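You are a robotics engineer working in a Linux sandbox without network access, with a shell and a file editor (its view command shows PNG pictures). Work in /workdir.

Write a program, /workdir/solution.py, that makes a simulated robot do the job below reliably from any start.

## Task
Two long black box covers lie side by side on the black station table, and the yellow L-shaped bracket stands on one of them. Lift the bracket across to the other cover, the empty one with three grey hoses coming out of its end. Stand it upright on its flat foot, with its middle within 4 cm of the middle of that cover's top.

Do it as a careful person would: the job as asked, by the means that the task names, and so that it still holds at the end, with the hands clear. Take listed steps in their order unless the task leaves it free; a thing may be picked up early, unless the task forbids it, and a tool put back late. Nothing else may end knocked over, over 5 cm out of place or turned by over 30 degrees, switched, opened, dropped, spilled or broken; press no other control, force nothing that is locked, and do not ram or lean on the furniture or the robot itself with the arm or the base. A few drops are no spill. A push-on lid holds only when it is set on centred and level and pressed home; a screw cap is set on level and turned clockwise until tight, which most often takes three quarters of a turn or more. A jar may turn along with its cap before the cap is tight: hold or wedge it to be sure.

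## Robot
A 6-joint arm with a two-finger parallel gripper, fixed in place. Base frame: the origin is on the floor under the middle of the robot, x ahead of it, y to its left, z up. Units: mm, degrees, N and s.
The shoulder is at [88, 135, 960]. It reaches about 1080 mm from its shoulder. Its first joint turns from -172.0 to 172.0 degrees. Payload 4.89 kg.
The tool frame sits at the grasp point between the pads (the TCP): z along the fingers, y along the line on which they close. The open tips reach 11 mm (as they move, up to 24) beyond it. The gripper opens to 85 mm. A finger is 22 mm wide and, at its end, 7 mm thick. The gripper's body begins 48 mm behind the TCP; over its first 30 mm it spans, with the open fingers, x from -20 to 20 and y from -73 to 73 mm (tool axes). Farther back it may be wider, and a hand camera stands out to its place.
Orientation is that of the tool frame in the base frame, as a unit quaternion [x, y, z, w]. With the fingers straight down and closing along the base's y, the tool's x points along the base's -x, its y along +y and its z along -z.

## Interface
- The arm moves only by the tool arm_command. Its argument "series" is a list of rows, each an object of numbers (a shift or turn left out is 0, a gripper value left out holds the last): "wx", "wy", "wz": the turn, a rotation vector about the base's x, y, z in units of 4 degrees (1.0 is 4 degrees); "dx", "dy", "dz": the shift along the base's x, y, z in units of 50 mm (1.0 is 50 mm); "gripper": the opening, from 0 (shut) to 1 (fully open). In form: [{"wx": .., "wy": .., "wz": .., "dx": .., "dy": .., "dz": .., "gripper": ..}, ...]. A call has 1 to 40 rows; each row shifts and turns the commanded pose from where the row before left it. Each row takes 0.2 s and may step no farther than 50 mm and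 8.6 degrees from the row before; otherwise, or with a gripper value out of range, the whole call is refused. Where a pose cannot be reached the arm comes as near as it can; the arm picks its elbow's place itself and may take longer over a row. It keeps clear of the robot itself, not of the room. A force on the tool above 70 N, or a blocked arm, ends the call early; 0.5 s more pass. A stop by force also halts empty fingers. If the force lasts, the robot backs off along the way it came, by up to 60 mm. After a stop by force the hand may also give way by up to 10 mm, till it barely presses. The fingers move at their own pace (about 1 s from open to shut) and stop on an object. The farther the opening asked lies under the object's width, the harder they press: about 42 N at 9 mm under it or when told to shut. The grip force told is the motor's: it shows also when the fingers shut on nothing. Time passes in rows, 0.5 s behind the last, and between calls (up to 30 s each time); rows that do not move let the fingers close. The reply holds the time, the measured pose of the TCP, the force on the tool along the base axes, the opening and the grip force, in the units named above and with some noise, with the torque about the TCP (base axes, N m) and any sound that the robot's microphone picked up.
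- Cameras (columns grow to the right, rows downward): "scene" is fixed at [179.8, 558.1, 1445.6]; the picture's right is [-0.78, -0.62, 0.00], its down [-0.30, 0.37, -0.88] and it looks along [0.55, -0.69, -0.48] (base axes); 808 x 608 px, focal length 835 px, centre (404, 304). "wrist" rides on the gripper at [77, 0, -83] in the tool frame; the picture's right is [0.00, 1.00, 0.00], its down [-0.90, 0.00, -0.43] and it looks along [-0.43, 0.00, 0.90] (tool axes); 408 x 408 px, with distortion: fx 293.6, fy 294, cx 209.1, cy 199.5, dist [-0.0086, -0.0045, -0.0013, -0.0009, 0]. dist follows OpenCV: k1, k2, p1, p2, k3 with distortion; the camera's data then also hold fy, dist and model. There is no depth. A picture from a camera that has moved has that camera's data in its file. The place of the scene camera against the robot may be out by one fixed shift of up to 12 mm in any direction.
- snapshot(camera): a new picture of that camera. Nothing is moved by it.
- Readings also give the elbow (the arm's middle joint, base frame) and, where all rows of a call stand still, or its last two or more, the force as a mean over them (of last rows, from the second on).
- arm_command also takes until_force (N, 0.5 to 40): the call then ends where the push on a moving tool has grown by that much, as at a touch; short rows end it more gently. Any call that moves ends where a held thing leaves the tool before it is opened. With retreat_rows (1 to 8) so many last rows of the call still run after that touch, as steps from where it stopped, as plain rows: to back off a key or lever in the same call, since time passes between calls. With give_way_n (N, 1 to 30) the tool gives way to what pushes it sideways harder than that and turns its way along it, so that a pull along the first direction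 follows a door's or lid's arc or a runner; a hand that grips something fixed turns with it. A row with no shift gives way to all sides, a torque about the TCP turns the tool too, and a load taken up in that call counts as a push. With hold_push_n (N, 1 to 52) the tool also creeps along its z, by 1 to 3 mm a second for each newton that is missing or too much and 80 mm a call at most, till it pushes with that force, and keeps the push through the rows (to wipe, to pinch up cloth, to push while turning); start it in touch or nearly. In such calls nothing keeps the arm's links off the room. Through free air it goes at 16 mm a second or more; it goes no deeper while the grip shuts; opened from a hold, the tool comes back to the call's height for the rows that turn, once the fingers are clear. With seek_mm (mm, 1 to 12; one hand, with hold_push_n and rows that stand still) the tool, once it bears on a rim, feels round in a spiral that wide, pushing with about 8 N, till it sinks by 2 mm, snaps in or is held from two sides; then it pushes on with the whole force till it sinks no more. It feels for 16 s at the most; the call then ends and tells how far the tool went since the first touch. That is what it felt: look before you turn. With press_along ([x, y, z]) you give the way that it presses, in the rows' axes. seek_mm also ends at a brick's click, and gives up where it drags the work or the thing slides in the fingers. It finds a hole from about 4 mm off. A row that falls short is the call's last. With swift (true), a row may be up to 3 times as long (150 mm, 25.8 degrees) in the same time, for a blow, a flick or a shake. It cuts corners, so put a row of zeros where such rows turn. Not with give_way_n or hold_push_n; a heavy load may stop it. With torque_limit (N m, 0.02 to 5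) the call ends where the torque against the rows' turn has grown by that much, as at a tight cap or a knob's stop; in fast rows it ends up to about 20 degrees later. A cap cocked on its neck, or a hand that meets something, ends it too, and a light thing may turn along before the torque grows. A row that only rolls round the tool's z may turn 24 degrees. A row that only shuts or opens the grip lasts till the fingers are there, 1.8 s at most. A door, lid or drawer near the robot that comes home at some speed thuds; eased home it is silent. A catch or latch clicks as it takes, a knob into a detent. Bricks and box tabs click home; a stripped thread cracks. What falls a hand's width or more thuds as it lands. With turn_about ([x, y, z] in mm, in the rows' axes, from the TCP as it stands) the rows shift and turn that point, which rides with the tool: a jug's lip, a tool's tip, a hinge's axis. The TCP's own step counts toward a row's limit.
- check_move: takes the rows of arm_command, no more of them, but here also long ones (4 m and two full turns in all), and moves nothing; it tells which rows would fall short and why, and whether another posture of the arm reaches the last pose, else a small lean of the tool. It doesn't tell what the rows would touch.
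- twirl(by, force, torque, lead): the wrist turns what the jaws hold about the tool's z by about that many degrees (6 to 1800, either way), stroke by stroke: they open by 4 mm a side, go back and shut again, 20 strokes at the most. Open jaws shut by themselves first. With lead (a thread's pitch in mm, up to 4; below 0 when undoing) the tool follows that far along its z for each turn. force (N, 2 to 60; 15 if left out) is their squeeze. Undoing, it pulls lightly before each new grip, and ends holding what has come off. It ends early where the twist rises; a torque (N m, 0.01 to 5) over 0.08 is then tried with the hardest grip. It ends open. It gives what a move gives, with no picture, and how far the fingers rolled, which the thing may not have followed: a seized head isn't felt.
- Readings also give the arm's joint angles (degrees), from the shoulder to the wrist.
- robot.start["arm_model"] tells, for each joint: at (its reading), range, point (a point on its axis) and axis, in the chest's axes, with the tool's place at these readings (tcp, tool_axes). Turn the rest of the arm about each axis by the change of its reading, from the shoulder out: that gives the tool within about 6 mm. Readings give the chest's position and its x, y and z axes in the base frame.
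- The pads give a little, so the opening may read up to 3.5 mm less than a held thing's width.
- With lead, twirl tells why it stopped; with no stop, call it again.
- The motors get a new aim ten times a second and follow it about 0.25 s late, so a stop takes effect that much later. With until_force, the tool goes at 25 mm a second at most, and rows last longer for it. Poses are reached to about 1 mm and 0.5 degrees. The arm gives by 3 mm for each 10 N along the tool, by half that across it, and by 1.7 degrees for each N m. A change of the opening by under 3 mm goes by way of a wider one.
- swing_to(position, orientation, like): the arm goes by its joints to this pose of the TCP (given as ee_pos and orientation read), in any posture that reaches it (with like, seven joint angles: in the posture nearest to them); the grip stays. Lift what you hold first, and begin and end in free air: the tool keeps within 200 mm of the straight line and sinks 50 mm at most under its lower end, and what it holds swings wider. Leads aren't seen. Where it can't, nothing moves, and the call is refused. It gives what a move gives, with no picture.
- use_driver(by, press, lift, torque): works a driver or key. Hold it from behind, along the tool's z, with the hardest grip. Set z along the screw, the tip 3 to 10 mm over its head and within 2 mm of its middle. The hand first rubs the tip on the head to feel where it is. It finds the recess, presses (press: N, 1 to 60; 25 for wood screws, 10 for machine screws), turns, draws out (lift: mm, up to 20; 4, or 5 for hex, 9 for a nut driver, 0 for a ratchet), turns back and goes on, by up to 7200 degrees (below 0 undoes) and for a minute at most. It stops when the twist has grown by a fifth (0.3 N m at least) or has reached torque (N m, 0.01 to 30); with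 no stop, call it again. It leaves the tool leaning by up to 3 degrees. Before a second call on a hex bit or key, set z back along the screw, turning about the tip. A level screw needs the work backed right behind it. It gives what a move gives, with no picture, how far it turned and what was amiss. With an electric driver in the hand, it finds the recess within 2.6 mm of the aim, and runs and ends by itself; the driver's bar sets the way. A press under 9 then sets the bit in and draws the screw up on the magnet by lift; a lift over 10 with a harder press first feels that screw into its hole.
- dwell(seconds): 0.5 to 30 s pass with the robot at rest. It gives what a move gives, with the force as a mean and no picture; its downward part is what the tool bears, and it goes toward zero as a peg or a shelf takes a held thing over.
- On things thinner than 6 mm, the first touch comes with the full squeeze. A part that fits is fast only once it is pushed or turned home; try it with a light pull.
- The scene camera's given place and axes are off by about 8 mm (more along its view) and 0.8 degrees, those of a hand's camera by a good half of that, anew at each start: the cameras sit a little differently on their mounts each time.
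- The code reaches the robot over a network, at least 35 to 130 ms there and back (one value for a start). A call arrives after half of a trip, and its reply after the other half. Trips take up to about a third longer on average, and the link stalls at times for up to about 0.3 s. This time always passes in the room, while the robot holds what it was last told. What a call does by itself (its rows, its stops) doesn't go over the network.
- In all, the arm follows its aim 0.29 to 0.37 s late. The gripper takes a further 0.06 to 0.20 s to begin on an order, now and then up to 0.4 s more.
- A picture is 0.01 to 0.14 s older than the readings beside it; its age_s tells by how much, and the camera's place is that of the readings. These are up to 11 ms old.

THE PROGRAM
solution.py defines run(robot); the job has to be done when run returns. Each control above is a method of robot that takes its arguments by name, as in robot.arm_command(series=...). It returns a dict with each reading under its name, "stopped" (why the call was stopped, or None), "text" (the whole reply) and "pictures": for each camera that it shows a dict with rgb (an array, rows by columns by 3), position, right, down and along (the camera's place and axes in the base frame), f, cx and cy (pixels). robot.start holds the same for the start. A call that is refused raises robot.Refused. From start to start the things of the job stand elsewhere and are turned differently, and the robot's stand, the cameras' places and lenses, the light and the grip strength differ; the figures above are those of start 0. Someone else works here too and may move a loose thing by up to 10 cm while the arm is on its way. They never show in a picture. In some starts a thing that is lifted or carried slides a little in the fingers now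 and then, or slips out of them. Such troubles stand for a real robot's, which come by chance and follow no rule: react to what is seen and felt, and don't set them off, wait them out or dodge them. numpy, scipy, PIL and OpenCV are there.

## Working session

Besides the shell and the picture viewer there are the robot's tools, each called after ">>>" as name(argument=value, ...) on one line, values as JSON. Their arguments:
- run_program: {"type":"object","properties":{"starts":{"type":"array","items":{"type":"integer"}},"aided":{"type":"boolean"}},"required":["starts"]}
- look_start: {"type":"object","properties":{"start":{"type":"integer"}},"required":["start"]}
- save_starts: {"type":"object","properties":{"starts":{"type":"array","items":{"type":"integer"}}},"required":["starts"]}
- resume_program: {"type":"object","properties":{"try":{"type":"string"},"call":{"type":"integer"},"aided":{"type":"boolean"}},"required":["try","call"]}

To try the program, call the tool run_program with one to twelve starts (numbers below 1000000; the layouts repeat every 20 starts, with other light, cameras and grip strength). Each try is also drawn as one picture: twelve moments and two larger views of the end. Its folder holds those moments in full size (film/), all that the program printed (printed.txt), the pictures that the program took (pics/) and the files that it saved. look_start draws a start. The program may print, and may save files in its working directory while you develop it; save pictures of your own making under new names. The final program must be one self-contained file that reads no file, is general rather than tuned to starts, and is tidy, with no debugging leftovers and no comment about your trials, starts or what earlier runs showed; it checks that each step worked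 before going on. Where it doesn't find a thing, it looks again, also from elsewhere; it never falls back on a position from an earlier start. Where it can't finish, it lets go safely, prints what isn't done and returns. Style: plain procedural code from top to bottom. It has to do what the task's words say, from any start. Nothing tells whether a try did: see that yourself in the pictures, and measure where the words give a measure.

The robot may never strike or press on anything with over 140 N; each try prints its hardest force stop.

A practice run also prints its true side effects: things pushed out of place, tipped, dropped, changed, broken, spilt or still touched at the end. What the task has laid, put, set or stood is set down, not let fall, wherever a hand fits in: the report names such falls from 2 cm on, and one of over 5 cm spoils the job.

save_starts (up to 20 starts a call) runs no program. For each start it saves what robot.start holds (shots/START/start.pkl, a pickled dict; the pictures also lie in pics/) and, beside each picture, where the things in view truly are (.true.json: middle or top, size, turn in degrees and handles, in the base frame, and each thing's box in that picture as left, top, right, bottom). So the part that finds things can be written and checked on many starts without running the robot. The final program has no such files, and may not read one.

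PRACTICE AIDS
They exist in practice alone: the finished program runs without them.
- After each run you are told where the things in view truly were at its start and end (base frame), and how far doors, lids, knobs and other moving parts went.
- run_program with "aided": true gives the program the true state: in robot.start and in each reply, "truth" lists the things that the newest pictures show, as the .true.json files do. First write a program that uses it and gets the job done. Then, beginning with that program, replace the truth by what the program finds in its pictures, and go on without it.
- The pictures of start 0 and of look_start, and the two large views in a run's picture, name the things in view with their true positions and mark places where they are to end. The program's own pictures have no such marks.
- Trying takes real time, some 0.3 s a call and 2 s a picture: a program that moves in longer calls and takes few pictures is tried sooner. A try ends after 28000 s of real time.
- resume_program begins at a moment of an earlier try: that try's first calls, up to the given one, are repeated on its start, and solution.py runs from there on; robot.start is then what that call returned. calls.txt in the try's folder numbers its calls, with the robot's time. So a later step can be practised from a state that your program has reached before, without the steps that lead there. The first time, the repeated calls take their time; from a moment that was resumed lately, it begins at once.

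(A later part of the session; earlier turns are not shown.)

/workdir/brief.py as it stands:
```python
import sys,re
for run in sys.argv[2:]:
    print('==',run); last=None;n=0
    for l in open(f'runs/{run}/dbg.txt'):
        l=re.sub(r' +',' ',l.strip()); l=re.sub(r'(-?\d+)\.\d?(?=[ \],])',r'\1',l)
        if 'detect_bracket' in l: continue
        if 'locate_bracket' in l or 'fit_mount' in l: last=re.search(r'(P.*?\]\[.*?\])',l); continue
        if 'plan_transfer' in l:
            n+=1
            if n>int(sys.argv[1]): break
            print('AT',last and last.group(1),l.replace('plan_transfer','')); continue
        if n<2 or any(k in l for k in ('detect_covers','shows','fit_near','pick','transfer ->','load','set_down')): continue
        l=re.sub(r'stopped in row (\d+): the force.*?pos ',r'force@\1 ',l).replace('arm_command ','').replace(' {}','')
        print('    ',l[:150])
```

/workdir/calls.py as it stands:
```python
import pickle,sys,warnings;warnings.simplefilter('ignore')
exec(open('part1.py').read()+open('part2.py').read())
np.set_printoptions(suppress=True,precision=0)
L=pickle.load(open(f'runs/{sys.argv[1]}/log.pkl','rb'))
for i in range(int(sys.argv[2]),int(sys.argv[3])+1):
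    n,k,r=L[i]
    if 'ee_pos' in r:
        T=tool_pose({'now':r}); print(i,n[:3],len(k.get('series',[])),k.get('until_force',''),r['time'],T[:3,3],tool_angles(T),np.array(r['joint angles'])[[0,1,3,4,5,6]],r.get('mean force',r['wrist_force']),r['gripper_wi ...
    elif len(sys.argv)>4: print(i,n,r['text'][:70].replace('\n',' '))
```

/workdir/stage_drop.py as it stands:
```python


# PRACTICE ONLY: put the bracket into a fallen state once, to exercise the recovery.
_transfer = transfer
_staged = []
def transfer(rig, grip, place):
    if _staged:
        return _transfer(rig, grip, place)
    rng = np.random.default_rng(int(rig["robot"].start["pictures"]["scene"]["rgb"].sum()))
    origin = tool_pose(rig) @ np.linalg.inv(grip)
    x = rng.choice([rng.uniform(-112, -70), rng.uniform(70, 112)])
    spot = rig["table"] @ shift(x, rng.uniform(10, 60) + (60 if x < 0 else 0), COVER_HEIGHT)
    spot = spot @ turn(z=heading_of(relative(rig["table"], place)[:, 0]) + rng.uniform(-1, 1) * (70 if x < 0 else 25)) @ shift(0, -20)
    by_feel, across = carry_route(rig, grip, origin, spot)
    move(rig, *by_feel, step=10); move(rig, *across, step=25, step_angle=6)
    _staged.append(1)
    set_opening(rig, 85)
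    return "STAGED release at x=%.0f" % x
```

>>> run_program(starts=[18,15,3,17,14,2,8,38,35,37])

```text
start 18: the program ran to its end; ended at 112 s after 80 calls; force stops 0; side effects: none; picture: runs/007_start18/film.png
truly, at the start (base frame, mm): yellow bracket middle [638.0, 108.0, 928.0], turned 106.0 degrees; right black cover top [990.0, -30.0, 880.0], turned 0.0 degrees
truly, at the end (base frame, mm): yellow bracket middle [988.0, -31.0, 928.0], turned 180.0 degrees; right black cover top [990.0, -30.0, 880.0], turned 0.0 degrees; top chuck jaw middle [880.0, 151.0, 849.0], slid to 0.0 (shut 0.0, open 12.0); right chuck jaw middle [907.0, 151.0, 804.0], slid to 0.0 (shut 0.0, open 12.0); left chuck jaw middle [854.0, 151.0, 804.0], slid to 0.0 (shut 0.0, open 12.0); white nylon block middle [996.0, -317.0, 758.0], turned 2.0 degrees
truly, parts that move: top chuck jaw slides from 0 (shut) to 12 (open) mm: 0 at the start, 0 to 0 on the way, 0 at the end; left chuck jaw slides from 0 (shut) to 12 (open) mm: 0 at the start, 0 to 0 on the way, 0 at the end; right chuck jaw slides from 0 (shut) to 12 (open) mm: 0 at the start, 0 to 0 on the way, 0 at the end
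[29] Looking again: the bracket does not show where it was.
[49] Looking again: the bracket slipped out of the fingers on the way.
[112] Done: the bracket stands 2 mm from the middle of the other cover.

start 15: the program ran to its end; ended at 66 s after 47 calls; force stops 0; side effects: none; picture: runs/007_start15/film.png
truly, at the start (base frame, mm): yellow bracket middle [638.0, 140.0, 928.0], turned -79.0 degrees; right black cover top [990.0, -30.0, 880.0], turned 0.0 degrees
truly, at the end (base frame, mm): yellow bracket middle [991.0, -29.0, 928.0], turned 0.0 degrees; right black cover top [990.0, -30.0, 880.0], turned 0.0 degrees; right chuck jaw middle [907.0, 151.0, 804.0], slid to 0.0 (shut 0.0, open 12.0); red reject bin middle [907.0, 353.0, 819.0], turned 0.0 degrees
truly, parts that move: top chuck jaw slides from 0 (shut) to 12 (open) mm: 0 at the start, 0 to 0 on the way, 0 at the end; left chuck jaw slides from 0 (shut) to 12 (open) mm: 0 at the start, 0 to 0 on the way, 0 at the end; right chuck jaw slides from 0 (shut) to 12 (open) mm: 0 at the start, 0 to 0 on the way, 0 at the end
[65] Done: the bracket stands 1 mm from the middle of the other cover.

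start 3: the program ran to its end; ended at 62 s after 55 calls; force stops 0; side effects: none; picture: runs/007_start3/film.png
truly, at the start (base frame, mm): yellow bracket middle [668.0, 136.0, 928.0], turned 114.0 degrees; right black cover top [1040.0, 20.0, 880.0], turned 0.0 degrees
truly, at the end (base frame, mm): yellow bracket middle [1039.0, 19.0, 928.0], turned 180.0 degrees; right black cover top [1040.0, 20.0, 880.0], turned 0.0 degrees; top chuck jaw middle [930.0, 201.0, 849.0], slid to 0.0 (shut 0.0, open 12.0); right chuck jaw middle [957.0, 201.0, 804.0], slid to 0.0 (shut 0.0, open 12.0); left chuck jaw middle [904.0, 201.0, 804.0], slid to 0.0 (shut 0.0, open 12.0); white nylon block middle [1009.0, -229.0, 758.0], turned 2.0 degrees
truly, parts that move: top chuck jaw slides from 0 (shut) to 12 (open) mm: 0 at the start, 0 to 0 on the way, 0 at the end; left chuck jaw slides from 0 (shut) to 12 (open) mm: 0 at the start, 0 to 0 on the way, 0 at the end; right chuck jaw slides from 0 (shut) to 12 (open) mm: 0 at the start, 0 to 0 on the way, 0 at the end
[62] Done: the bracket stands 1 mm from the middle of the other cover.

start 17: the program ran to its end; ended at 56 s after 43 calls; force stops 0; side effects: none; picture: runs/007_start17/film.png
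truly, at the start (base frame, mm): yellow bracket middle [305.0, 490.0, 928.0], turned 73.0 degrees; right black cover top [686.0, 643.0, 880.0], turned 45.0 degrees
truly, at the end (base frame, mm): yellow bracket middle [686.0, 642.0, 928.0], turned 46.0 degrees; right black cover top [686.0, 643.0, 880.0], turned 45.0 degrees; top chuck jaw middle [480.0, 694.0, 849.0], slid to 0.0 (shut 0.0, open 12.0); right chuck jaw middle [499.0, 712.0, 804.0], slid to 0.0 (shut 0.0, open 12.0); left chuck jaw middle [462.0, 675.0, 804.0], slid to 0.0 (shut 0.0, open 12.0); red reject bin middle [357.0, 856.0, 819.0], turned 45.0 degrees; white nylon block middle [970.0, 522.0, 758.0], turned 47.0 degrees
truly, parts that move: top chuck jaw slides from 0 (shut) to 12 (open) mm: 0 at the start, 0 to 0 on the way, 0 at the end; left chuck jaw slides from 0 (shut) to 12 (open) mm: 0 at the start, 0 to 0 on the way, 0 at the end; right chuck jaw slides from 0 (shut) to 12 (open) mm: 0 at the start, 0 to 0 on the way, 0 at the end
[56] Done: the bracket stands 1 mm from the middle of the other cover.

start 14: the program ran to its end; ended at 85 s after 66 calls; force stops 0; side effects: none; picture: runs/007_start14/film.png
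truly, at the start (base frame, mm): yellow bracket middle [621.0, 122.0, 928.0], turned 55.0 degrees; right black cover top [990.0, 20.0, 880.0], turned 0.0 degrees; top chuck jaw middle [880.0, 201.0, 849.0], slid to 0.0 (shut 0.0, open 12.0); left chuck jaw middle [854.0, 201.0, 804.0], slid to 0.0 (shut 0.0, open 12.0); right chuck jaw middle [907.0, 201.0, 804.0], slid to 0.0 (shut 0.0, open 12.0)
truly, at the end (base frame, mm): yellow bracket middle [990.0, 18.0, 928.0], turned 0.0 degrees; right black cover top [990.0, 20.0, 880.0], turned 0.0 degrees; top chuck jaw middle [880.0, 201.0, 849.0], slid to 0.0 (shut 0.0, open 12.0); right chuck jaw middle [907.0, 201.0, 804.0], slid to 0.0 (shut 0.0, open 12.0); left chuck jaw middle [854.0, 201.0, 804.0], slid to 0.0 (shut 0.0, open 12.0); red reject bin middle [907.0, 403.0, 819.0], turned 0.0 degrees; white nylon block middle [1074.0, -267.0, 758.0], turned 2.0 degrees
truly, parts that move: top chuck jaw slides from 0 (shut) to 12 (open) mm: 0 at the start, 0 to 0 on the way, 0 at the end; left chuck jaw slides from 0 (shut) to 12 (open) mm: 0 at the start, 0 to 0 on the way, 0 at the end; right chuck jaw slides from 0 (shut) to 12 (open) mm: 0 at the start, 0 to 0 on the way, 0 at the end
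[41] Looking again: the fingers do not bear the bracket after the lift.
[84] Done: the bracket stands 3 mm from the middle of the other cover.

start 2: the program ran to its end; ended at 63 s after 45 calls; force stops 0; side effects: none; picture: runs/007_start2/film.png
truly, at the start (base frame, mm): yellow bracket middle [630.0, 126.0, 928.0], turned 13.0 degrees; right black cover top [990.0, 20.0, 880.0], turned 0.0 degrees
truly, at the end (base frame, mm): yellow bracket middle [991.0, 20.0, 928.0], turned 0.0 degrees; right black cover top [990.0, 20.0, 880.0], turned 0.0 degrees; top chuck jaw middle [880.0, 201.0, 849.0], slid to 0.0 (shut 0.0, open 12.0); right chuck jaw middle [907.0, 201.0, 804.0], slid to 0.0 (shut 0.0, open 12.0); left chuck jaw middle [854.0, 201.0, 804.0], slid to 0.0 (shut 0.0, open 12.0); red reject bin middle [907.0, 403.0, 819.0], turned 0.0 degrees; white nylon block middle [909.0, -267.0, 758.0], turned 2.0 degrees
truly, parts that move: top chuck jaw slides from 0 (shut) to 12 (open) mm: 0 at the start, 0 to 0 on the way, 0 at the end; left chuck jaw slides from 0 (shut) to 12 (open) mm: 0 at the start, 0 to 0 on the way, 0 at the end; right chuck jaw slides from 0 (shut) to 12 (open) mm: 0 at the start, 0 to 0 on the way, 0 at the end
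[63] Done: the bracket stands 1 mm from the middle of the other cover.

start 8: the program ran to its end; ended at 58 s after 45 calls; force stops 0; side effects: none; picture: runs/007_start8/film.png
truly, at the start (base frame, mm): yellow bracket middle [597.0, 88.0, 928.0], turned 27.0 degrees; right black cover top [990.0, -30.0, 880.0], turned 0.0 degrees
truly, at the end (base frame, mm): yellow bracket middle [987.0, -31.0, 928.0], turned 0.0 degrees; right black cover top [990.0, -30.0, 880.0], turned 0.0 degrees; right chuck jaw middle [907.0, 151.0, 804.0], slid to 0.0 (shut 0.0, open 12.0); red reject bin middle [907.0, 353.0, 819.0], turned 0.0 degrees
truly, parts that move: top chuck jaw slides from 0 (shut) to 12 (open) mm: 0 at the start, 0 to 0 on the way, 0 at the end; left chuck jaw slides from 0 (shut) to 12 (open) mm: 0 at the start, 0 to 0 on the way, 0 at the end; right chuck jaw slides from 0 (shut) to 12 (open) mm: 0 at the start, 0 to 0 on the way, 0 at the end
[58] Done: the bracket stands 3 mm from the middle of the other cover.

start 38: the program ran to its end; ended at 61 s after 45 calls; force stops 0; side effects: none; picture: runs/007_start38/film.png
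truly, at the start (base frame, mm): yellow bracket middle [638.0, 108.0, 928.0], turned 106.0 degrees; right black cover top [990.0, -30.0, 880.0], turned 0.0 degrees
truly, at the end (base frame, mm): yellow bracket middle [986.0, -31.0, 928.0], turned -180.0 degrees; right black cover top [990.0, -30.0, 880.0], turned 0.0 degrees; top chuck jaw middle [880.0, 151.0, 849.0], slid to 0.0 (shut 0.0, open 12.0); right chuck jaw middle [907.0, 151.0, 804.0], slid to 0.0 (shut 0.0, open 12.0); left chuck jaw middle [854.0, 151.0, 804.0], slid to 0.0 (shut 0.0, open 12.0); white nylon block middle [996.0, -317.0, 758.0], turned 2.0 degrees
truly, parts that move: top chuck jaw slides from 0 (shut) to 12 (open) mm: 0 at the start, 0 to 0 on the way, 0 at the end; left chuck jaw slides from 0 (shut) to 12 (open) mm: 0 at the start, 0 to 0 on the way, 0 at the end; right chuck jaw slides from 0 (shut) to 12 (open) mm: 0 at the start, 0 to 0 on the way, 0 at the end
[61] Done: the bracket stands 4 mm from the middle of the other cover.

start 35: the program ran to its end; ended at 63 s after 45 calls; force stops 0; side effects: none; picture: runs/007_start35/film.png
truly, at the start (base frame, mm): yellow bracket middle [638.0, 140.0, 928.0], turned -79.0 degrees; right black cover top [990.0, -30.0, 880.0], turned 0.0 degrees
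truly, at the end (base frame, mm): yellow bracket middle [994.0, -31.0, 928.0], turned -1.0 degrees; right black cover top [990.0, -30.0, 880.0], turned 0.0 degrees; top chuck jaw middle [880.0, 151.0, 849.0], slid to 0.0 (shut 0.0, open 12.0); right chuck jaw middle [907.0, 151.0, 804.0], slid to 0.0 (shut 0.0, open 12.0); left chuck jaw middle [854.0, 151.0, 804.0], slid to 0.0 (shut 0.0, open 12.0); red reject bin middle [907.0, 353.0, 819.0], turned 0.0 degrees
truly, parts that move: top chuck jaw slides from 0 (shut) to 12 (open) mm: 0 at the start, 0 to 0 on the way, 0 at the end; left chuck jaw slides from 0 (shut) to 12 (open) mm: 0 at the start, 0 to 0 on the way, 0 at the end; right chuck jaw slides from 0 (shut) to 12 (open) mm: 0 at the start, 0 to 0 on the way, 0 at the end
[63] Done: the bracket stands 2 mm from the middle of the other cover.

start 37: the program ran to its end; ended at 57 s after 43 calls; force stops 0; side effects: none; picture: runs/007_start37/film.png
truly, at the start (base frame, mm): yellow bracket middle [305.0, 490.0, 928.0], turned 73.0 degrees; right black cover top [686.0, 643.0, 880.0], turned 45.0 degrees
truly, at the end (base frame, mm): yellow bracket middle [686.0, 644.0, 928.0], turned 44.0 degrees; right black cover top [686.0, 643.0, 880.0], turned 45.0 degrees; top chuck jaw middle [480.0, 694.0, 849.0], slid to 0.0 (shut 0.0, open 12.0); right chuck jaw middle [499.0, 712.0, 804.0], slid to 0.0 (shut 0.0, open 12.0); left chuck jaw middle [462.0, 675.0, 804.0], slid to 0.0 (shut 0.0, open 12.0); red reject bin middle [357.0, 856.0, 819.0], turned 45.0 degrees
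truly, parts that move: top chuck jaw slides from 0 (shut) to 12 (open) mm: 0 at the start, 0 to 0 on the way, 0 at the end; left chuck jaw slides from 0 (shut) to 12 (open) mm: 0 at the start, 0 to 0 on the way, 0 at the end; right chuck jaw slides from 0 (shut) to 12 (open) mm: 0 at the start, 0 to 0 on the way, 0 at the end
[57] Done: the bracket stands 1 mm from the middle of the other cover.
```

```bash
cd /workdir && python brief.py 6 007_start18 007_start14 007_start3 && cat runs/007_start18/printed.txt
```

```text
== 007_start18
AT P[638 108 880][106 -0 0 ] [21]  -> (P[ 0 31 54][ 0 15 180], P[990 -29 880][180 0 0])
AT P[587 81 880 ][95 -0 -0] [28]  -> (P[ 0 31 54][ 0 15 180], P[990 -29 880][180 0 0])
     [44] measure_grip -> P[-0 32 53][ -0 14 179]
     [49] #43 stopped in row 18: the held thing left the tool; the commanded pose is now the measured on [873, -29, 979] w=0 F=[0, -1, -0] {'heard': 'thud'
     Looking again: the bracket slipped out of the fingers on the way.
AT P[823 -20 751][161 -0 0] [61]  -> (P[ 0 31 54][ 0 15 180], P[990 -29 880][180 0 0])
     [91] measure_grip -> P[ 2 31 55][ -0 14 179]
     [94] measure_grip -> P[ 2 31 55][ -0 15 -179]
     [99] #71 force@8 [986, -61, 936] w=20 F=[-0, 0, -4]
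     Done: the bracket stands 2 mm from the middle of the other cover.
== 007_start14
AT P[619 121 880][55 0 0 ] [21]  -> (P[-0 31 54][180 15 180], P[989 19 880][0 0 0])
AT P[618 121 879][57 -0 -0] [47]  -> (P[-0 31 54][180 15 180], P[989 19 880][0 0 0])
     [64] measure_grip -> P[-0 30 54][179 14 179]
     [69] measure_grip -> P[ 1 31 55][ 179 17 -179]
     [74] #59 force@8 [990, 49, 936] w=21 F=[-0, -0, -6]
     Done: the bracket stands 3 mm from the middle of the other cover.
== 007_start3
AT P[667 135 880 ][113 0 0 ] [23]  -> (P[ 3 31 59][ 0 25 180], P[1040 19 880 ][180 0 0])
[29] Looking again: the bracket does not show where it was.
[49] Looking again: the bracket slipped out of the fingers on the way.
[112] Done: the bracket stands 2 mm from the middle of the other cover.
```

View /workdir/runs/007_start18/film.png

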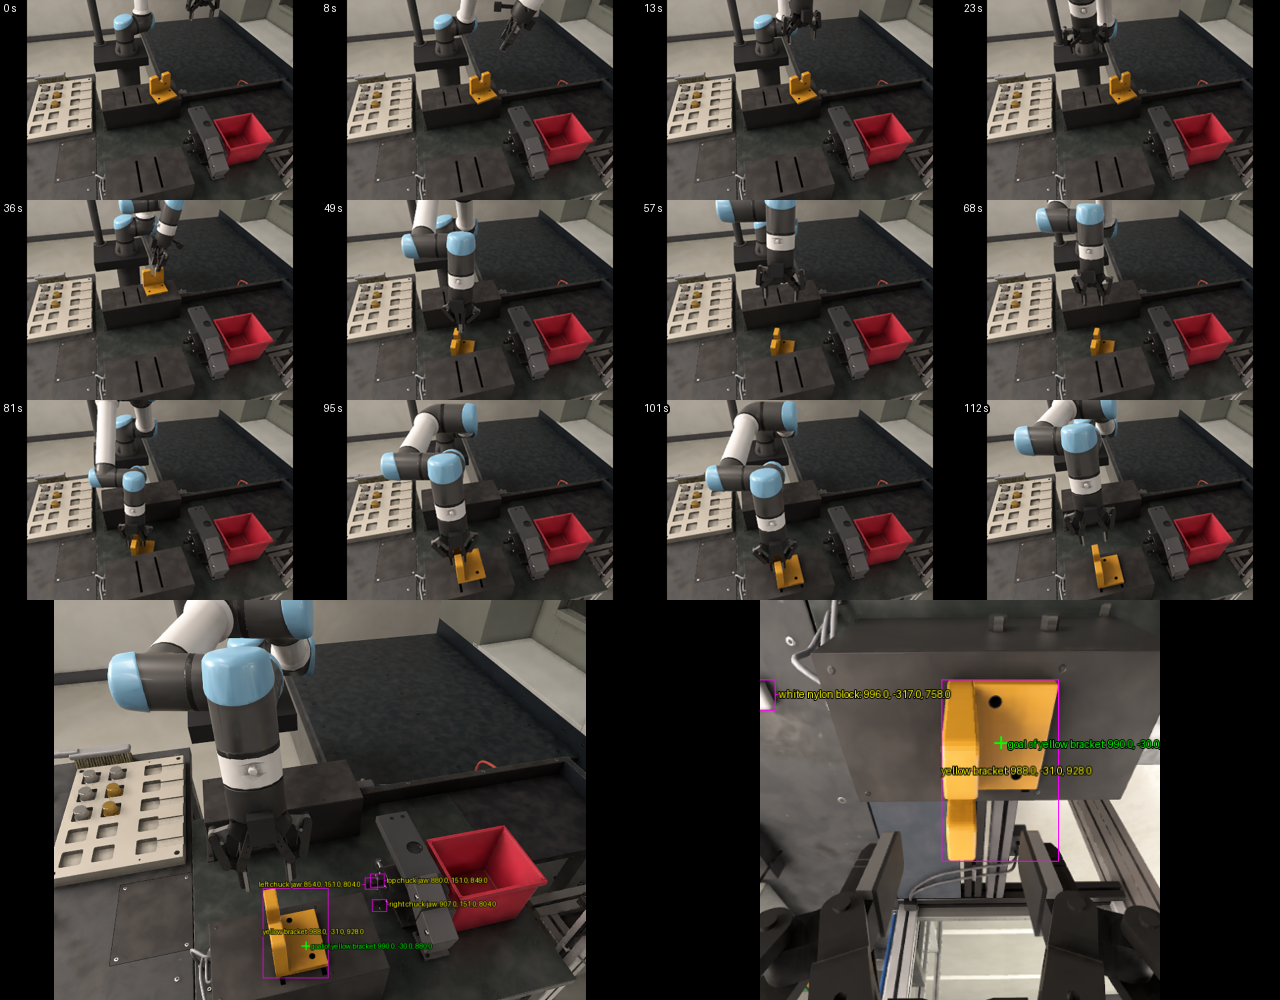

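```bash
cd /workdir && python calls.py 007_start14 24 40 && cat part1.py part2.py stage_drop.py dbg.py > solution.py
```

```text
24 arm 11  28.6 [ 579.  116. 1031.] [ 56. -15.  -0.] [ -8.   0. 110. 116.  77. -63.] [-0.02, 0.19, -0.25] 52.5  
26 arm 9 6 31.3 [584. 124. 997.] [ 56. -15.  -0.] [ -7.   3. 112. 122.  77. -62.] [-0.12, 0.01, -0.49] 52.5  
28 arm 15 6 35.2 [593. 139. 936.] [ 56. -15.   0.] [ -6.   9. 116. 132.  77. -61.] [0.32, -0.13, 0.08] 52.5  
30 arm 3  37.3 [593. 139. 936.] [ 56. -15.   0.] [ -6.   9. 116. 132.  76. -61.] [0.06, -0.34, 0.77] 21.4  
31 arm 5  40.0 [594. 139. 979.] [ 56. -15.   0.] [ -6.   6. 112. 125.  77. -61.] [0.29, -0.66, 0.13] 19.9  
32 dwe 0  41.2 [594. 139. 980.] [ 56. -15.   0.] [ -6.   6. 112. 125.  77. -61.] [-0.14, 0.04, 0.14] 19.9  
33 dwe 0  42.4 [594. 139. 980.] [ 56. -15.   0.] [ -6.   6. 112. 125.  77. -61.] [-0.1, 0.14, -0.16] 19.9  
34 arm 3  45.3 [593. 139. 980.] [ 56. -15.   0.] [ -6.   6. 112. 124.  77. -61.] [-0.06, -0.1, -0.5] 51.6  
35 arm 8  47.7 [ 578.  115. 1086.] [ 56. -15.   0.] [ -9.  -2. 103. 108.  76. -64.] [-0.27, -0.18, 0.07] 51.6  
```

>>> run_program(starts=[2,8,14,0,1,4,5,6,10,12,16,17])

```text
start 2: the program crashed; ended at 38 s after 31 calls; force stops 0; side effects: bracket is still touched; picture: runs/008_start2/film.png
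truly, at the start (base frame, mm): yellow bracket middle [630.0, 126.0, 928.0], turned 13.0 degrees; right black cover top [990.0, 20.0, 880.0], turned 0.0 degrees
truly, at the end (base frame, mm): yellow bracket middle [629.0, 128.0, 928.0], turned 13.0 degrees; right black cover top [990.0, 20.0, 880.0], turned 0.0 degrees; left chuck jaw middle [854.0, 201.0, 804.0], slid to 0.0 (shut 0.0, open 12.0); top chuck jaw middle [880.0, 201.0, 849.0], slid to 0.0 (shut 0.0, open 12.0); right chuck jaw middle [907.0, 201.0, 804.0], slid to 0.0 (shut 0.0, open 12.0); red reject bin middle [907.0, 403.0, 819.0], turned 0.0 degrees
truly, parts that move: top chuck jaw slides from 0 (shut) to 12 (open) mm: 0 at the start, 0 to 0 on the way, 0 at the end; left chuck jaw slides from 0 (shut) to 12 (open) mm: 0 at the start, 0 to 0 on the way, 0 at the end; right chuck jaw slides from 0 (shut) to 12 (open) mm: 0 at the start, 0 to 0 on the way, 0 at the end
Traceback (most recent call last):
  File "solution.py", line 884, in run
    try: _run(P())
         ~~~~^^^^^
  File "solution.py", line 822, in run
    problem = do_job(rig)
  File "solution.py", line 798, in do_job
    trouble = missed or transfer(rig, grip, place)
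                        ~~~~~~~~^^^^^^^^^^^^^^^^^^
  File "solution.py", line 867, in g
    r = f(*a, **k); _p('  [%.1f] %s -> %s' % (_T[0], n, _f(r))); return r
  File "solution.py", line 843, in transfer
    move(rig, *by_feel, step=10); move(rig, *across, step=25, step_angle=6)
    ~~~~^^^^^^^^^^^^^^^^^^^^^^^^
  File "solution.py", line 388, in move
    return command(rig, rows, **options) and close_to(tool_pose(rig), poses[-1], 6, 3)
                                                                      ~~~~~^^^^
IndexError: tuple index out of range

start 8: the program crashed; ended at 36 s after 31 calls; force stops 0; side effects: bracket is still touched; picture: runs/008_start8/film.png
truly, at the start (base frame, mm): yellow bracket middle [597.0, 88.0, 928.0], turned 27.0 degrees; right black cover top [990.0, -30.0, 880.0], turned 0.0 degrees
truly, at the end (base frame, mm): yellow bracket middle [597.0, 88.0, 928.0], turned 27.0 degrees; right black cover top [990.0, -30.0, 880.0], turned 0.0 degrees; left chuck jaw middle [854.0, 151.0, 804.0], slid to 0.0 (shut 0.0, open 12.0); top chuck jaw middle [880.0, 151.0, 849.0], slid to 0.0 (shut 0.0, open 12.0); right chuck jaw middle [907.0, 151.0, 804.0], slid to 0.0 (shut 0.0, open 12.0); red reject bin middle [907.0, 353.0, 819.0], turned 0.0 degrees
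truly, parts that move: top chuck jaw slides from 0 (shut) to 12 (open) mm: 0 at the start, 0 to 0 on the way, 0 at the end; left chuck jaw slides from 0 (shut) to 12 (open) mm: 0 at the start, 0 to 0 on the way, 0 at the end; right chuck jaw slides from 0 (shut) to 12 (open) mm: 0 at the start, 0 to 0 on the way, 0 at the end
Traceback (most recent call last):
  File "solution.py", line 884, in run
    try: _run(P())
         ~~~~^^^^^
  File "solution.py", line 822, in run
    problem = do_job(rig)
  File "solution.py", line 798, in do_job
    trouble = missed or transfer(rig, grip, place)
                        ~~~~~~~~^^^^^^^^^^^^^^^^^^
  File "solution.py", line 867, in g
    r = f(*a, **k); _p('  [%.1f] %s -> %s' % (_T[0], n, _f(r))); return r
  File "solution.py", line 843, in transfer
    move(rig, *by_feel, step=10); move(rig, *across, step=25, step_angle=6)
    ~~~~^^^^^^^^^^^^^^^^^^^^^^^^
  File "solution.py", line 388, in move
    return command(rig, rows, **options) and close_to(tool_pose(rig), poses[-1], 6, 3)
                                                                      ~~~~~^^^^
IndexError: tuple index out of range

start 14: the program crashed; ended at 37 s after 33 calls; force stops 0; side effects: bracket is still touched; picture: runs/008_start14/film.png
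truly, at the start (base frame, mm): yellow bracket middle [621.0, 122.0, 928.0], turned 55.0 degrees; right black cover top [990.0, 20.0, 880.0], turned 0.0 degrees; top chuck jaw middle [880.0, 201.0, 849.0], slid to 0.0 (shut 0.0, open 12.0); left chuck jaw middle [854.0, 201.0, 804.0], slid to 0.0 (shut 0.0, open 12.0); right chuck jaw middle [907.0, 201.0, 804.0], slid to 0.0 (shut 0.0, open 12.0)
truly, at the end (base frame, mm): yellow bracket middle [621.0, 122.0, 928.0], turned 56.0 degrees; right black cover top [990.0, 20.0, 880.0], turned 0.0 degrees; left chuck jaw middle [854.0, 201.0, 804.0], slid to 0.0 (shut 0.0, open 12.0); top chuck jaw middle [880.0, 201.0, 849.0], slid to 0.0 (shut 0.0, open 12.0); right chuck jaw middle [907.0, 201.0, 804.0], slid to 0.0 (shut 0.0, open 12.0); red reject bin middle [907.0, 403.0, 819.0], turned 0.0 degrees
truly, parts that move: top chuck jaw slides from 0 (shut) to 12 (open) mm: 0 at the start, 0 to 0 on the way, 0 at the end; left chuck jaw slides from 0 (shut) to 12 (open) mm: 0 at the start, 0 to 0 on the way, 0 at the end; right chuck jaw slides from 0 (shut) to 12 (open) mm: 0 at the start, 0 to 0 on the way, 0 at the end
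Traceback (most recent call last):
  File "solution.py", line 884, in run
    try: _run(P())
         ~~~~^^^^^
  File "solution.py", line 822, in run
    problem = do_job(rig)
  File "solution.py", line 798, in do_job
    trouble = missed or transfer(rig, grip, place)
                        ~~~~~~~~^^^^^^^^^^^^^^^^^^
  File "solution.py", line 867, in g
    r = f(*a, **k); _p('  [%.1f] %s -> %s' % (_T[0], n, _f(r))); return r
  File "solution.py", line 843, in transfer
    move(rig, *by_feel, step=10); move(rig, *across, step=25, step_angle=6)
    ~~~~^^^^^^^^^^^^^^^^^^^^^^^^
  File "solution.py", line 388, in move
    return command(rig, rows, **options) and close_to(tool_pose(rig), poses[-1], 6, 3)
                                                                      ~~~~~^^^^
IndexError: tuple index out of range

start 0: the program crashed; ended at 36 s after 31 calls; force stops 0; side effects: bracket is still touched; picture: runs/008_start0/film.png
truly, at the start (base frame, mm): yellow bracket middle [569.0, 107.0, 928.0], turned 102.0 degrees; right black cover top [990.0, -30.0, 880.0], turned 0.0 degrees; top chuck jaw middle [880.0, 151.0, 849.0], slid to 0.0 (shut 0.0, open 12.0)
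truly, at the end (base frame, mm): yellow bracket middle [570.0, 107.0, 928.0], turned 102.0 degrees; right black cover top [990.0, -30.0, 880.0], turned 0.0 degrees; top chuck jaw middle [880.0, 151.0, 849.0], slid to 0.0 (shut 0.0, open 12.0)
truly, parts that move: top chuck jaw slides from 0 (shut) to 12 (open) mm: 0 at the start, 0 to 0 on the way, 0 at the end; left chuck jaw slides from 0 (shut) to 12 (open) mm: 0 at the start, 0 to 0 on the way, 0 at the end; right chuck jaw slides from 0 (shut) to 12 (open) mm: 0 at the start, 0 to 0 on the way, 0 at the end
Traceback (most recent call last):
  File "solution.py", line 884, in run
    try: _run(P())
         ~~~~^^^^^
  File "solution.py", line 822, in run
    problem = do_job(rig)
  File "solution.py", line 798, in do_job
    trouble = missed or transfer(rig, grip, place)
                        ~~~~~~~~^^^^^^^^^^^^^^^^^^
  File "solution.py", line 867, in g
    r = f(*a, **k); _p('  [%.1f] %s -> %s' % (_T[0], n, _f(r))); return r
  File "solution.py", line 843, in transfer
    move(rig, *by_feel, step=10); move(rig, *across, step=25, step_angle=6)
    ~~~~^^^^^^^^^^^^^^^^^^^^^^^^
  File "solution.py", line 388, in move
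    return command(rig, rows, **options) and close_to(tool_pose(rig), poses[-1], 6, 3)
                                                                      ~~~~~^^^^
IndexError: tuple index out of range

start 1: the program crashed; ended at 39 s after 33 calls; force stops 0; side effects: bracket is still touched; picture: runs/008_start1/film.png
truly, at the start (base frame, mm): yellow bracket middle [498.0, -310.0, 928.0], turned -93.0 degrees; right black cover top [644.0, -686.0, 880.0], turned -45.0 degrees; top chuck jaw middle [694.0, -480.0, 849.0], slid to 0.0 (shut 0.0, open 12.0)
truly, at the end (base frame, mm): yellow bracket middle [498.0, -310.0, 928.0], turned -93.0 degrees; right black cover top [644.0, -686.0, 880.0], turned -45.0 degrees; left chuck jaw middle [676.0, -461.0, 804.0], slid to 0.0 (shut 0.0, open 12.0); top chuck jaw middle [694.0, -480.0, 849.0], slid to 0.0 (shut 0.0, open 12.0); right chuck jaw middle [713.0, -499.0, 804.0], slid to 0.0 (shut 0.0, open 12.0); red reject bin middle [856.0, -356.0, 819.0], turned -45.0 degrees
truly, parts that move: top chuck jaw slides from 0 (shut) to 12 (open) mm: 0 at the start, 0 to 0 on the way, 0 at the end; left chuck jaw slides from 0 (shut) to 12 (open) mm: 0 at the start, 0 to 0 on the way, 0 at the end; right chuck jaw slides from 0 (shut) to 12 (open) mm: 0 at the start, 0 to 0 on the way, 0 at the end
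Traceback (most recent call last):
  File "solution.py", line 884, in run
    try: _run(P())
         ~~~~^^^^^
  File "solution.py", line 822, in run
    problem = do_job(rig)
  File "solution.py", line 798, in do_job
    trouble = missed or transfer(rig, grip, place)
                        ~~~~~~~~^^^^^^^^^^^^^^^^^^
  File "solution.py", line 867, in g
    r = f(*a, **k); _p('  [%.1f] %s -> %s' % (_T[0], n, _f(r))); return r
  File "solution.py", line 843, in transfer
    move(rig, *by_feel, step=10); move(rig, *across, step=25, step_angle=6)
    ~~~~^^^^^^^^^^^^^^^^^^^^^^^^
  File "solution.py", line 388, in move
    return command(rig, rows, **options) and close_to(tool_pose(rig), poses[-1], 6, 3)
                                                                      ~~~~~^^^^
IndexError: tuple index out of range

start 4: the program crashed; ended at 38 s after 33 calls; force stops 0; side effects: bracket is still touched; picture: runs/008_start4/film.png
truly, at the start (base frame, mm): yellow bracket middle [581.0, 89.0, 928.0], turned -86.0 degrees; right black cover top [990.0, -30.0, 880.0], turned 0.0 degrees; top chuck jaw middle [880.0, 151.0, 849.0], slid to 0.0 (shut 0.0, open 12.0); left chuck jaw middle [854.0, 151.0, 804.0], slid to 0.0 (shut 0.0, open 12.0)
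truly, at the end (base frame, mm): yellow bracket middle [582.0, 89.0, 929.0], turned -86.0 degrees; right black cover top [990.0, -30.0, 880.0], turned 0.0 degrees; left chuck jaw middle [854.0, 151.0, 804.0], slid to 0.0 (shut 0.0, open 12.0); top chuck jaw middle [880.0, 151.0, 849.0], slid to 0.0 (shut 0.0, open 12.0); right chuck jaw middle [907.0, 151.0, 804.0], slid to 0.0 (shut 0.0, open 12.0); red reject bin middle [907.0, 353.0, 819.0], turned 0.0 degrees
truly, parts that move: top chuck jaw slides from 0 (shut) to 12 (open) mm: 0 at the start, 0 to 0 on the way, 0 at the end; left chuck jaw slides from 0 (shut) to 12 (open) mm: 0 at the start, 0 to 0 on the way, 0 at the end; right chuck jaw slides from 0 (shut) to 12 (open) mm: 0 at the start, 0 to 0 on the way, 0 at the end
Traceback (most recent call last):
  File "solution.py", line 884, in run
    try: _run(P())
         ~~~~^^^^^
  File "solution.py", line 822, in run
    problem = do_job(rig)
  File "solution.py", line 798, in do_job
    trouble = missed or transfer(rig, grip, place)
                        ~~~~~~~~^^^^^^^^^^^^^^^^^^
  File "solution.py", line 867, in g
    r = f(*a, **k); _p('  [%.1f] %s -> %s' % (_T[0], n, _f(r))); return r
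  File "solution.py", line 843, in transfer
    move(rig, *by_feel, step=10); move(rig, *across, step=25, step_angle=6)
    ~~~~^^^^^^^^^^^^^^^^^^^^^^^^
  File "solution.py", line 388, in move
    return command(rig, rows, **options) and close_to(tool_pose(rig), poses[-1], 6, 3)
                                                                      ~~~~~^^^^
IndexError: tuple index out of range

start 5: the program crashed; ended at 38 s after 31 calls; force stops 0; side effects: bracket is still touched; picture: runs/008_start5/film.png
truly, at the start (base frame, mm): yellow bracket middle [453.0, -312.0, 928.0], turned -180.0 degrees; right black cover top [644.0, -686.0, 880.0], turned -45.0 degrees
truly, at the end (base frame, mm): yellow bracket middle [453.0, -313.0, 928.0], turned -180.0 degrees; right black cover top [644.0, -686.0, 880.0], turned -45.0 degrees; left chuck jaw middle [676.0, -461.0, 804.0], slid to 0.0 (shut 0.0, open 12.0); top chuck jaw middle [694.0, -480.0, 849.0], slid to 0.0 (shut 0.0, open 12.0); right chuck jaw middle [713.0, -499.0, 804.0], slid to 0.0 (shut 0.0, open 12.0); red reject bin middle [856.0, -356.0, 819.0], turned -45.0 degrees
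truly, parts that move: top chuck jaw slides from 0 (shut) to 12 (open) mm: 0 at the start, 0 to 0 on the way, 0 at the end; left chuck jaw slides from 0 (shut) to 12 (open) mm: 0 at the start, 0 to 0 on the way, 0 at the end; right chuck jaw slides from 0 (shut) to 12 (open) mm: 0 at the start, 0 to 0 on the way, 0 at the end
Traceback (most recent call last):
  File "solution.py", line 884, in run
    try: _run(P())
         ~~~~^^^^^
  File "solution.py", line 822, in run
    problem = do_job(rig)
  File "solution.py", line 798, in do_job
    trouble = missed or transfer(rig, grip, place)
                        ~~~~~~~~^^^^^^^^^^^^^^^^^^
  File "solution.py", line 867, in g
    r = f(*a, **k); _p('  [%.1f] %s -> %s' % (_T[0], n, _f(r))); return r
  File "solution.py", line 843, in transfer
    move(rig, *by_feel, step=10); move(rig, *across, step=25, step_angle=6)
    ~~~~^^^^^^^^^^^^^^^^^^^^^^^^
  File "solution.py", line 388, in move
    return command(rig, rows, **options) and close_to(tool_pose(rig), poses[-1], 6, 3)
                                                                      ~~~~~^^^^
IndexError: tuple index out of range

start 6: the program crashed; ended at 58 s after 52 calls; force stops 0; side effects: bracket is still touched; bracket was dragged, not carried; picture: runs/008_start6/film.png
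truly, at the start (base frame, mm): yellow bracket middle [652.0, 60.0, 928.0], turned 19.0 degrees; right black cover top [1040.0, -30.0, 880.0], turned 0.0 degrees; brass spigot middle [453.0, -410.0, 783.0], turned 0.0 degrees; steel spigot middle [381.0, -410.0, 783.0], turned 0.0 degrees; hand brush middle [291.0, -520.0, 789.0], turned 90.0 degrees; steel spigot middle [453.0, -478.0, 783.0], turned 0.0 degrees; steel spigot middle [381.0, -478.0, 783.0], turned 0.0 degrees; brass spigot middle [525.0, -410.0, 783.0], turned 0.0 degrees; steel spigot middle [525.0, -478.0, 783.0], turned 0.0 degrees; parts pallet middle [525.0, -378.0, 765.0], turned 0.0 degrees
truly, at the end (base frame, mm): yellow bracket middle [640.0, -21.0, 928.0], turned 14.0 degrees; right black cover top [1040.0, -30.0, 880.0], turned 0.0 degrees; left chuck jaw middle [904.0, 151.0, 804.0], slid to 0.0 (shut 0.0, open 12.0); top chuck jaw middle [930.0, 151.0, 849.0], slid to 0.0 (shut 0.0, open 12.0); parts pallet middle [525.0, -378.0, 765.0], turned 0.0 degrees
truly, parts that move: top chuck jaw slides from 0 (shut) to 12 (open) mm: 0 at the start, 0 to 0 on the way, 0 at the end; left chuck jaw slides from 0 (shut) to 12 (open) mm: 0 at the start, 0 to 0 on the way, 0 at the end; right chuck jaw slides from 0 (shut) to 12 (open) mm: 0 at the start, 0 to 0 on the way, 0 at the end
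[30] Looking again: the bracket does not show where it was.
Traceback (most recent call last):
  File "solution.py", line 884, in run
    try: _run(P())
         ~~~~^^^^^
  File "solution.py", line 822, in run
    problem = do_job(rig)
  File "solution.py", line 798, in do_job
    trouble = missed or transfer(rig, grip, place)
                        ~~~~~~~~^^^^^^^^^^^^^^^^^^
  File "solution.py", line 867, in g
    r = f(*a, **k); _p('  [%.1f] %s -> %s' % (_T[0], n, _f(r))); return r
  File "solution.py", line 843, in transfer
    move(rig, *by_feel, step=10); move(rig, *across, step=25, step_angle=6)
    ~~~~^^^^^^^^^^^^^^^^^^^^^^^^
  File "solution.py", line 388, in move
    return command(rig, rows, **options) and close_to(tool_pose(rig), poses[-1], 6, 3)
                                                                      ~~~~~^^^^
IndexError: tuple index out of range

start 10: the program crashed; ended at 41 s after 31 calls; force stops 0; side effects: bracket is still touched; picture: runs/008_start10/film.png
truly, at the start (base frame, mm): yellow bracket middle [635.0, 101.0, 928.0], turned -71.0 degrees; right black cover top [990.0, -30.0, 880.0], turned 0.0 degrees
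truly, at the end (base frame, mm): yellow bracket middle [635.0, 101.0, 928.0], turned -71.0 degrees; right black cover top [990.0, -30.0, 880.0], turned 0.0 degrees; left chuck jaw middle [854.0, 151.0, 804.0], slid to 0.0 (shut 0.0, open 12.0); top chuck jaw middle [880.0, 151.0, 849.0], slid to 0.0 (shut 0.0, open 12.0); right chuck jaw middle [907.0, 151.0, 804.0], slid to 0.0 (shut 0.0, open 12.0); red reject bin middle [907.0, 353.0, 819.0], turned 0.0 degrees
truly, parts that move: top chuck jaw slides from 0 (shut) to 12 (open) mm: 0 at the start, 0 to 0 on the way, 0 at the end; left chuck jaw slides from 0 (shut) to 12 (open) mm: 0 at the start, 0 to 0 on the way, 0 at the end; right chuck jaw slides from 0 (shut) to 12 (open) mm: 0 at the start, 0 to 0 on the way, 0 at the end
Traceback (most recent call last):
  File "solution.py", line 884, in run
    try: _run(P())
         ~~~~^^^^^
  File "solution.py", line 822, in run
    problem = do_job(rig)
  File "solution.py", line 798, in do_job
    trouble = missed or transfer(rig, grip, place)
                        ~~~~~~~~^^^^^^^^^^^^^^^^^^
  File "solution.py", line 867, in g
    r = f(*a, **k); _p('  [%.1f] %s -> %s' % (_T[0], n, _f(r))); return r
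  File "solution.py", line 843, in transfer
    move(rig, *by_feel, step=10); move(rig, *across, step=25, step_angle=6)
    ~~~~^^^^^^^^^^^^^^^^^^^^^^^^
  File "solution.py", line 388, in move
    return command(rig, rows, **options) and close_to(tool_pose(rig), poses[-1], 6, 3)
                                                                      ~~~~~^^^^
IndexError: tuple index out of range

start 12: the program crashed; ended at 44 s after 38 calls; force stops 0; side effects: bracket is still touched; bracket was dragged, not carried; picture: runs/008_start12/film.png
truly, at the start (base frame, mm): yellow bracket middle [331.0, 421.0, 928.0], turned 47.0 degrees; right black cover top [686.0, 643.0, 880.0], turned 45.0 degrees
truly, at the end (base frame, mm): yellow bracket middle [399.0, 399.0, 928.0], turned 30.0 degrees; right black cover top [686.0, 643.0, 880.0], turned 45.0 degrees; left chuck jaw middle [462.0, 675.0, 804.0], slid to 0.0 (shut 0.0, open 12.0); top chuck jaw middle [480.0, 694.0, 849.0], slid to 0.0 (shut 0.0, open 12.0); right chuck jaw middle [499.0, 712.0, 804.0], slid to 0.0 (shut 0.0, open 12.0); red reject bin middle [357.0, 856.0, 819.0], turned 45.0 degrees
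truly, parts that move: top chuck jaw slides from 0 (shut) to 12 (open) mm: 0 at the start, 0 to 0 on the way, 0 at the end; left chuck jaw slides from 0 (shut) to 12 (open) mm: 0 at the start, 0 to 0 on the way, 0 at the end; right chuck jaw slides from 0 (shut) to 12 (open) mm: 0 at the start, 0 to 0 on the way, 0 at the end
[28] Looking again: the bracket does not show where it was.
Traceback (most recent call last):
  File "solution.py", line 884, in run
    try: _run(P())
         ~~~~^^^^^
  File "solution.py", line 822, in run
    problem = do_job(rig)
  File "solution.py", line 798, in do_job
    trouble = missed or transfer(rig, grip, place)
                        ~~~~~~~~^^^^^^^^^^^^^^^^^^
  File "solution.py", line 867, in g
    r = f(*a, **k); _p('  [%.1f] %s -> %s' % (_T[0], n, _f(r))); return r
  File "solution.py", line 843, in transfer
    move(rig, *by_feel, step=10); move(rig, *across, step=25, step_angle=6)
    ~~~~^^^^^^^^^^^^^^^^^^^^^^^^
  File "solution.py", line 388, in move
    return command(rig, rows, **options) and close_to(tool_pose(rig), poses[-1], 6, 3)
                                                                      ~~~~~^^^^
IndexError: tuple index out of range

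start 16: the program crashed; ended at 37 s after 31 calls; force stops 0; side effects: bracket is still touched; picture: runs/008_start16/film.png
truly, at the start (base frame, mm): yellow bracket middle [629.0, 188.0, 928.0], turned 176.0 degrees; right black cover top [990.0, 20.0, 880.0], turned 0.0 degrees
truly, at the end (base frame, mm): yellow bracket middle [629.0, 189.0, 928.0], turned 175.0 degrees; right black cover top [990.0, 20.0, 880.0], turned 0.0 degrees; left chuck jaw middle [854.0, 201.0, 804.0], slid to 0.0 (shut 0.0, open 12.0); top chuck jaw middle [880.0, 201.0, 849.0], slid to 0.0 (shut 0.0, open 12.0); right chuck jaw middle [907.0, 201.0, 804.0], slid to 0.0 (shut 0.0, open 12.0); red reject bin middle [907.0, 403.0, 819.0], turned 0.0 degrees
truly, parts that move: top chuck jaw slides from 0 (shut) to 12 (open) mm: 0 at the start, 0 to 0 on the way, 0 at the end; left chuck jaw slides from 0 (shut) to 12 (open) mm: 0 at the start, 0 to 0 on the way, 0 at the end; right chuck jaw slides from 0 (shut) to 12 (open) mm: 0 at the start, 0 to 0 on the way, 0 at the end
Traceback (most recent call last):
  File "solution.py", line 884, in run
    try: _run(P())
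         ~~~~^^^^^
  File "solution.py", line 822, in run
    problem = do_job(rig)
  File "solution.py", line 798, in do_job
    trouble = missed or transfer(rig, grip, place)
                        ~~~~~~~~^^^^^^^^^^^^^^^^^^
  File "solution.py", line 867, in g
    r = f(*a, **k); _p('  [%.1f] %s -> %s' % (_T[0], n, _f(r))); return r
  File "solution.py", line 843, in transfer
    move(rig, *by_feel, step=10); move(rig, *across, step=25, step_angle=6)
    ~~~~^^^^^^^^^^^^^^^^^^^^^^^^
  File "solution.py", line 388, in move
    return command(rig, rows, **options) and close_to(tool_pose(rig), poses[-1], 6, 3)
                                                                      ~~~~~^^^^
IndexError: tuple index out of range

start 17: the program crashed; ended at 35 s after 29 calls; force stops 0; side effects: bracket is still touched; picture: runs/008_start17/film.png
truly, at the start (base frame, mm): yellow bracket middle [305.0, 490.0, 928.0], turned 73.0 degrees; right black cover top [686.0, 643.0, 880.0], turned 45.0 degrees
truly, at the end (base frame, mm): yellow bracket middle [305.0, 490.0, 928.0], turned 73.0 degrees; right black cover top [686.0, 643.0, 880.0], turned 45.0 degrees; left chuck jaw middle [462.0, 675.0, 804.0], slid to 0.0 (shut 0.0, open 12.0); top chuck jaw middle [480.0, 694.0, 849.0], slid to 0.0 (shut 0.0, open 12.0); right chuck jaw middle [499.0, 712.0, 804.0], slid to 0.0 (shut 0.0, open 12.0); red reject bin middle [357.0, 856.0, 819.0], turned 45.0 degrees
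truly, parts that move: top chuck jaw slides from 0 (shut) to 12 (open) mm: 0 at the start, 0 to 0 on the way, 0 at the end; left chuck jaw slides from 0 (shut) to 12 (open) mm: 0 at the start, 0 to 0 on the way, 0 at the end; right chuck jaw slides from 0 (shut) to 12 (open) mm: 0 at the start, 0 to 0 on the way, 0 at the end
Traceback (most recent call last):
  File "solution.py", line 884, in run
    try: _run(P())
         ~~~~^^^^^
  File "solution.py", line 822, in run
    problem = do_job(rig)
  File "solution.py", line 798, in do_job
    trouble = missed or transfer(rig, grip, place)
                        ~~~~~~~~^^^^^^^^^^^^^^^^^^
  File "solution.py", line 867, in g
    r = f(*a, **k); _p('  [%.1f] %s -> %s' % (_T[0], n, _f(r))); return r
  File "solution.py", line 843, in transfer
    move(rig, *by_feel, step=10); move(rig, *across, step=25, step_angle=6)
    ~~~~^^^^^^^^^^^^^^^^^^^^^^^^
  File "solution.py", line 388, in move
    return command(rig, rows, **options) and close_to(tool_pose(rig), poses[-1], 6, 3)
                                                                      ~~~~~^^^^
IndexError: tuple index out of range
```

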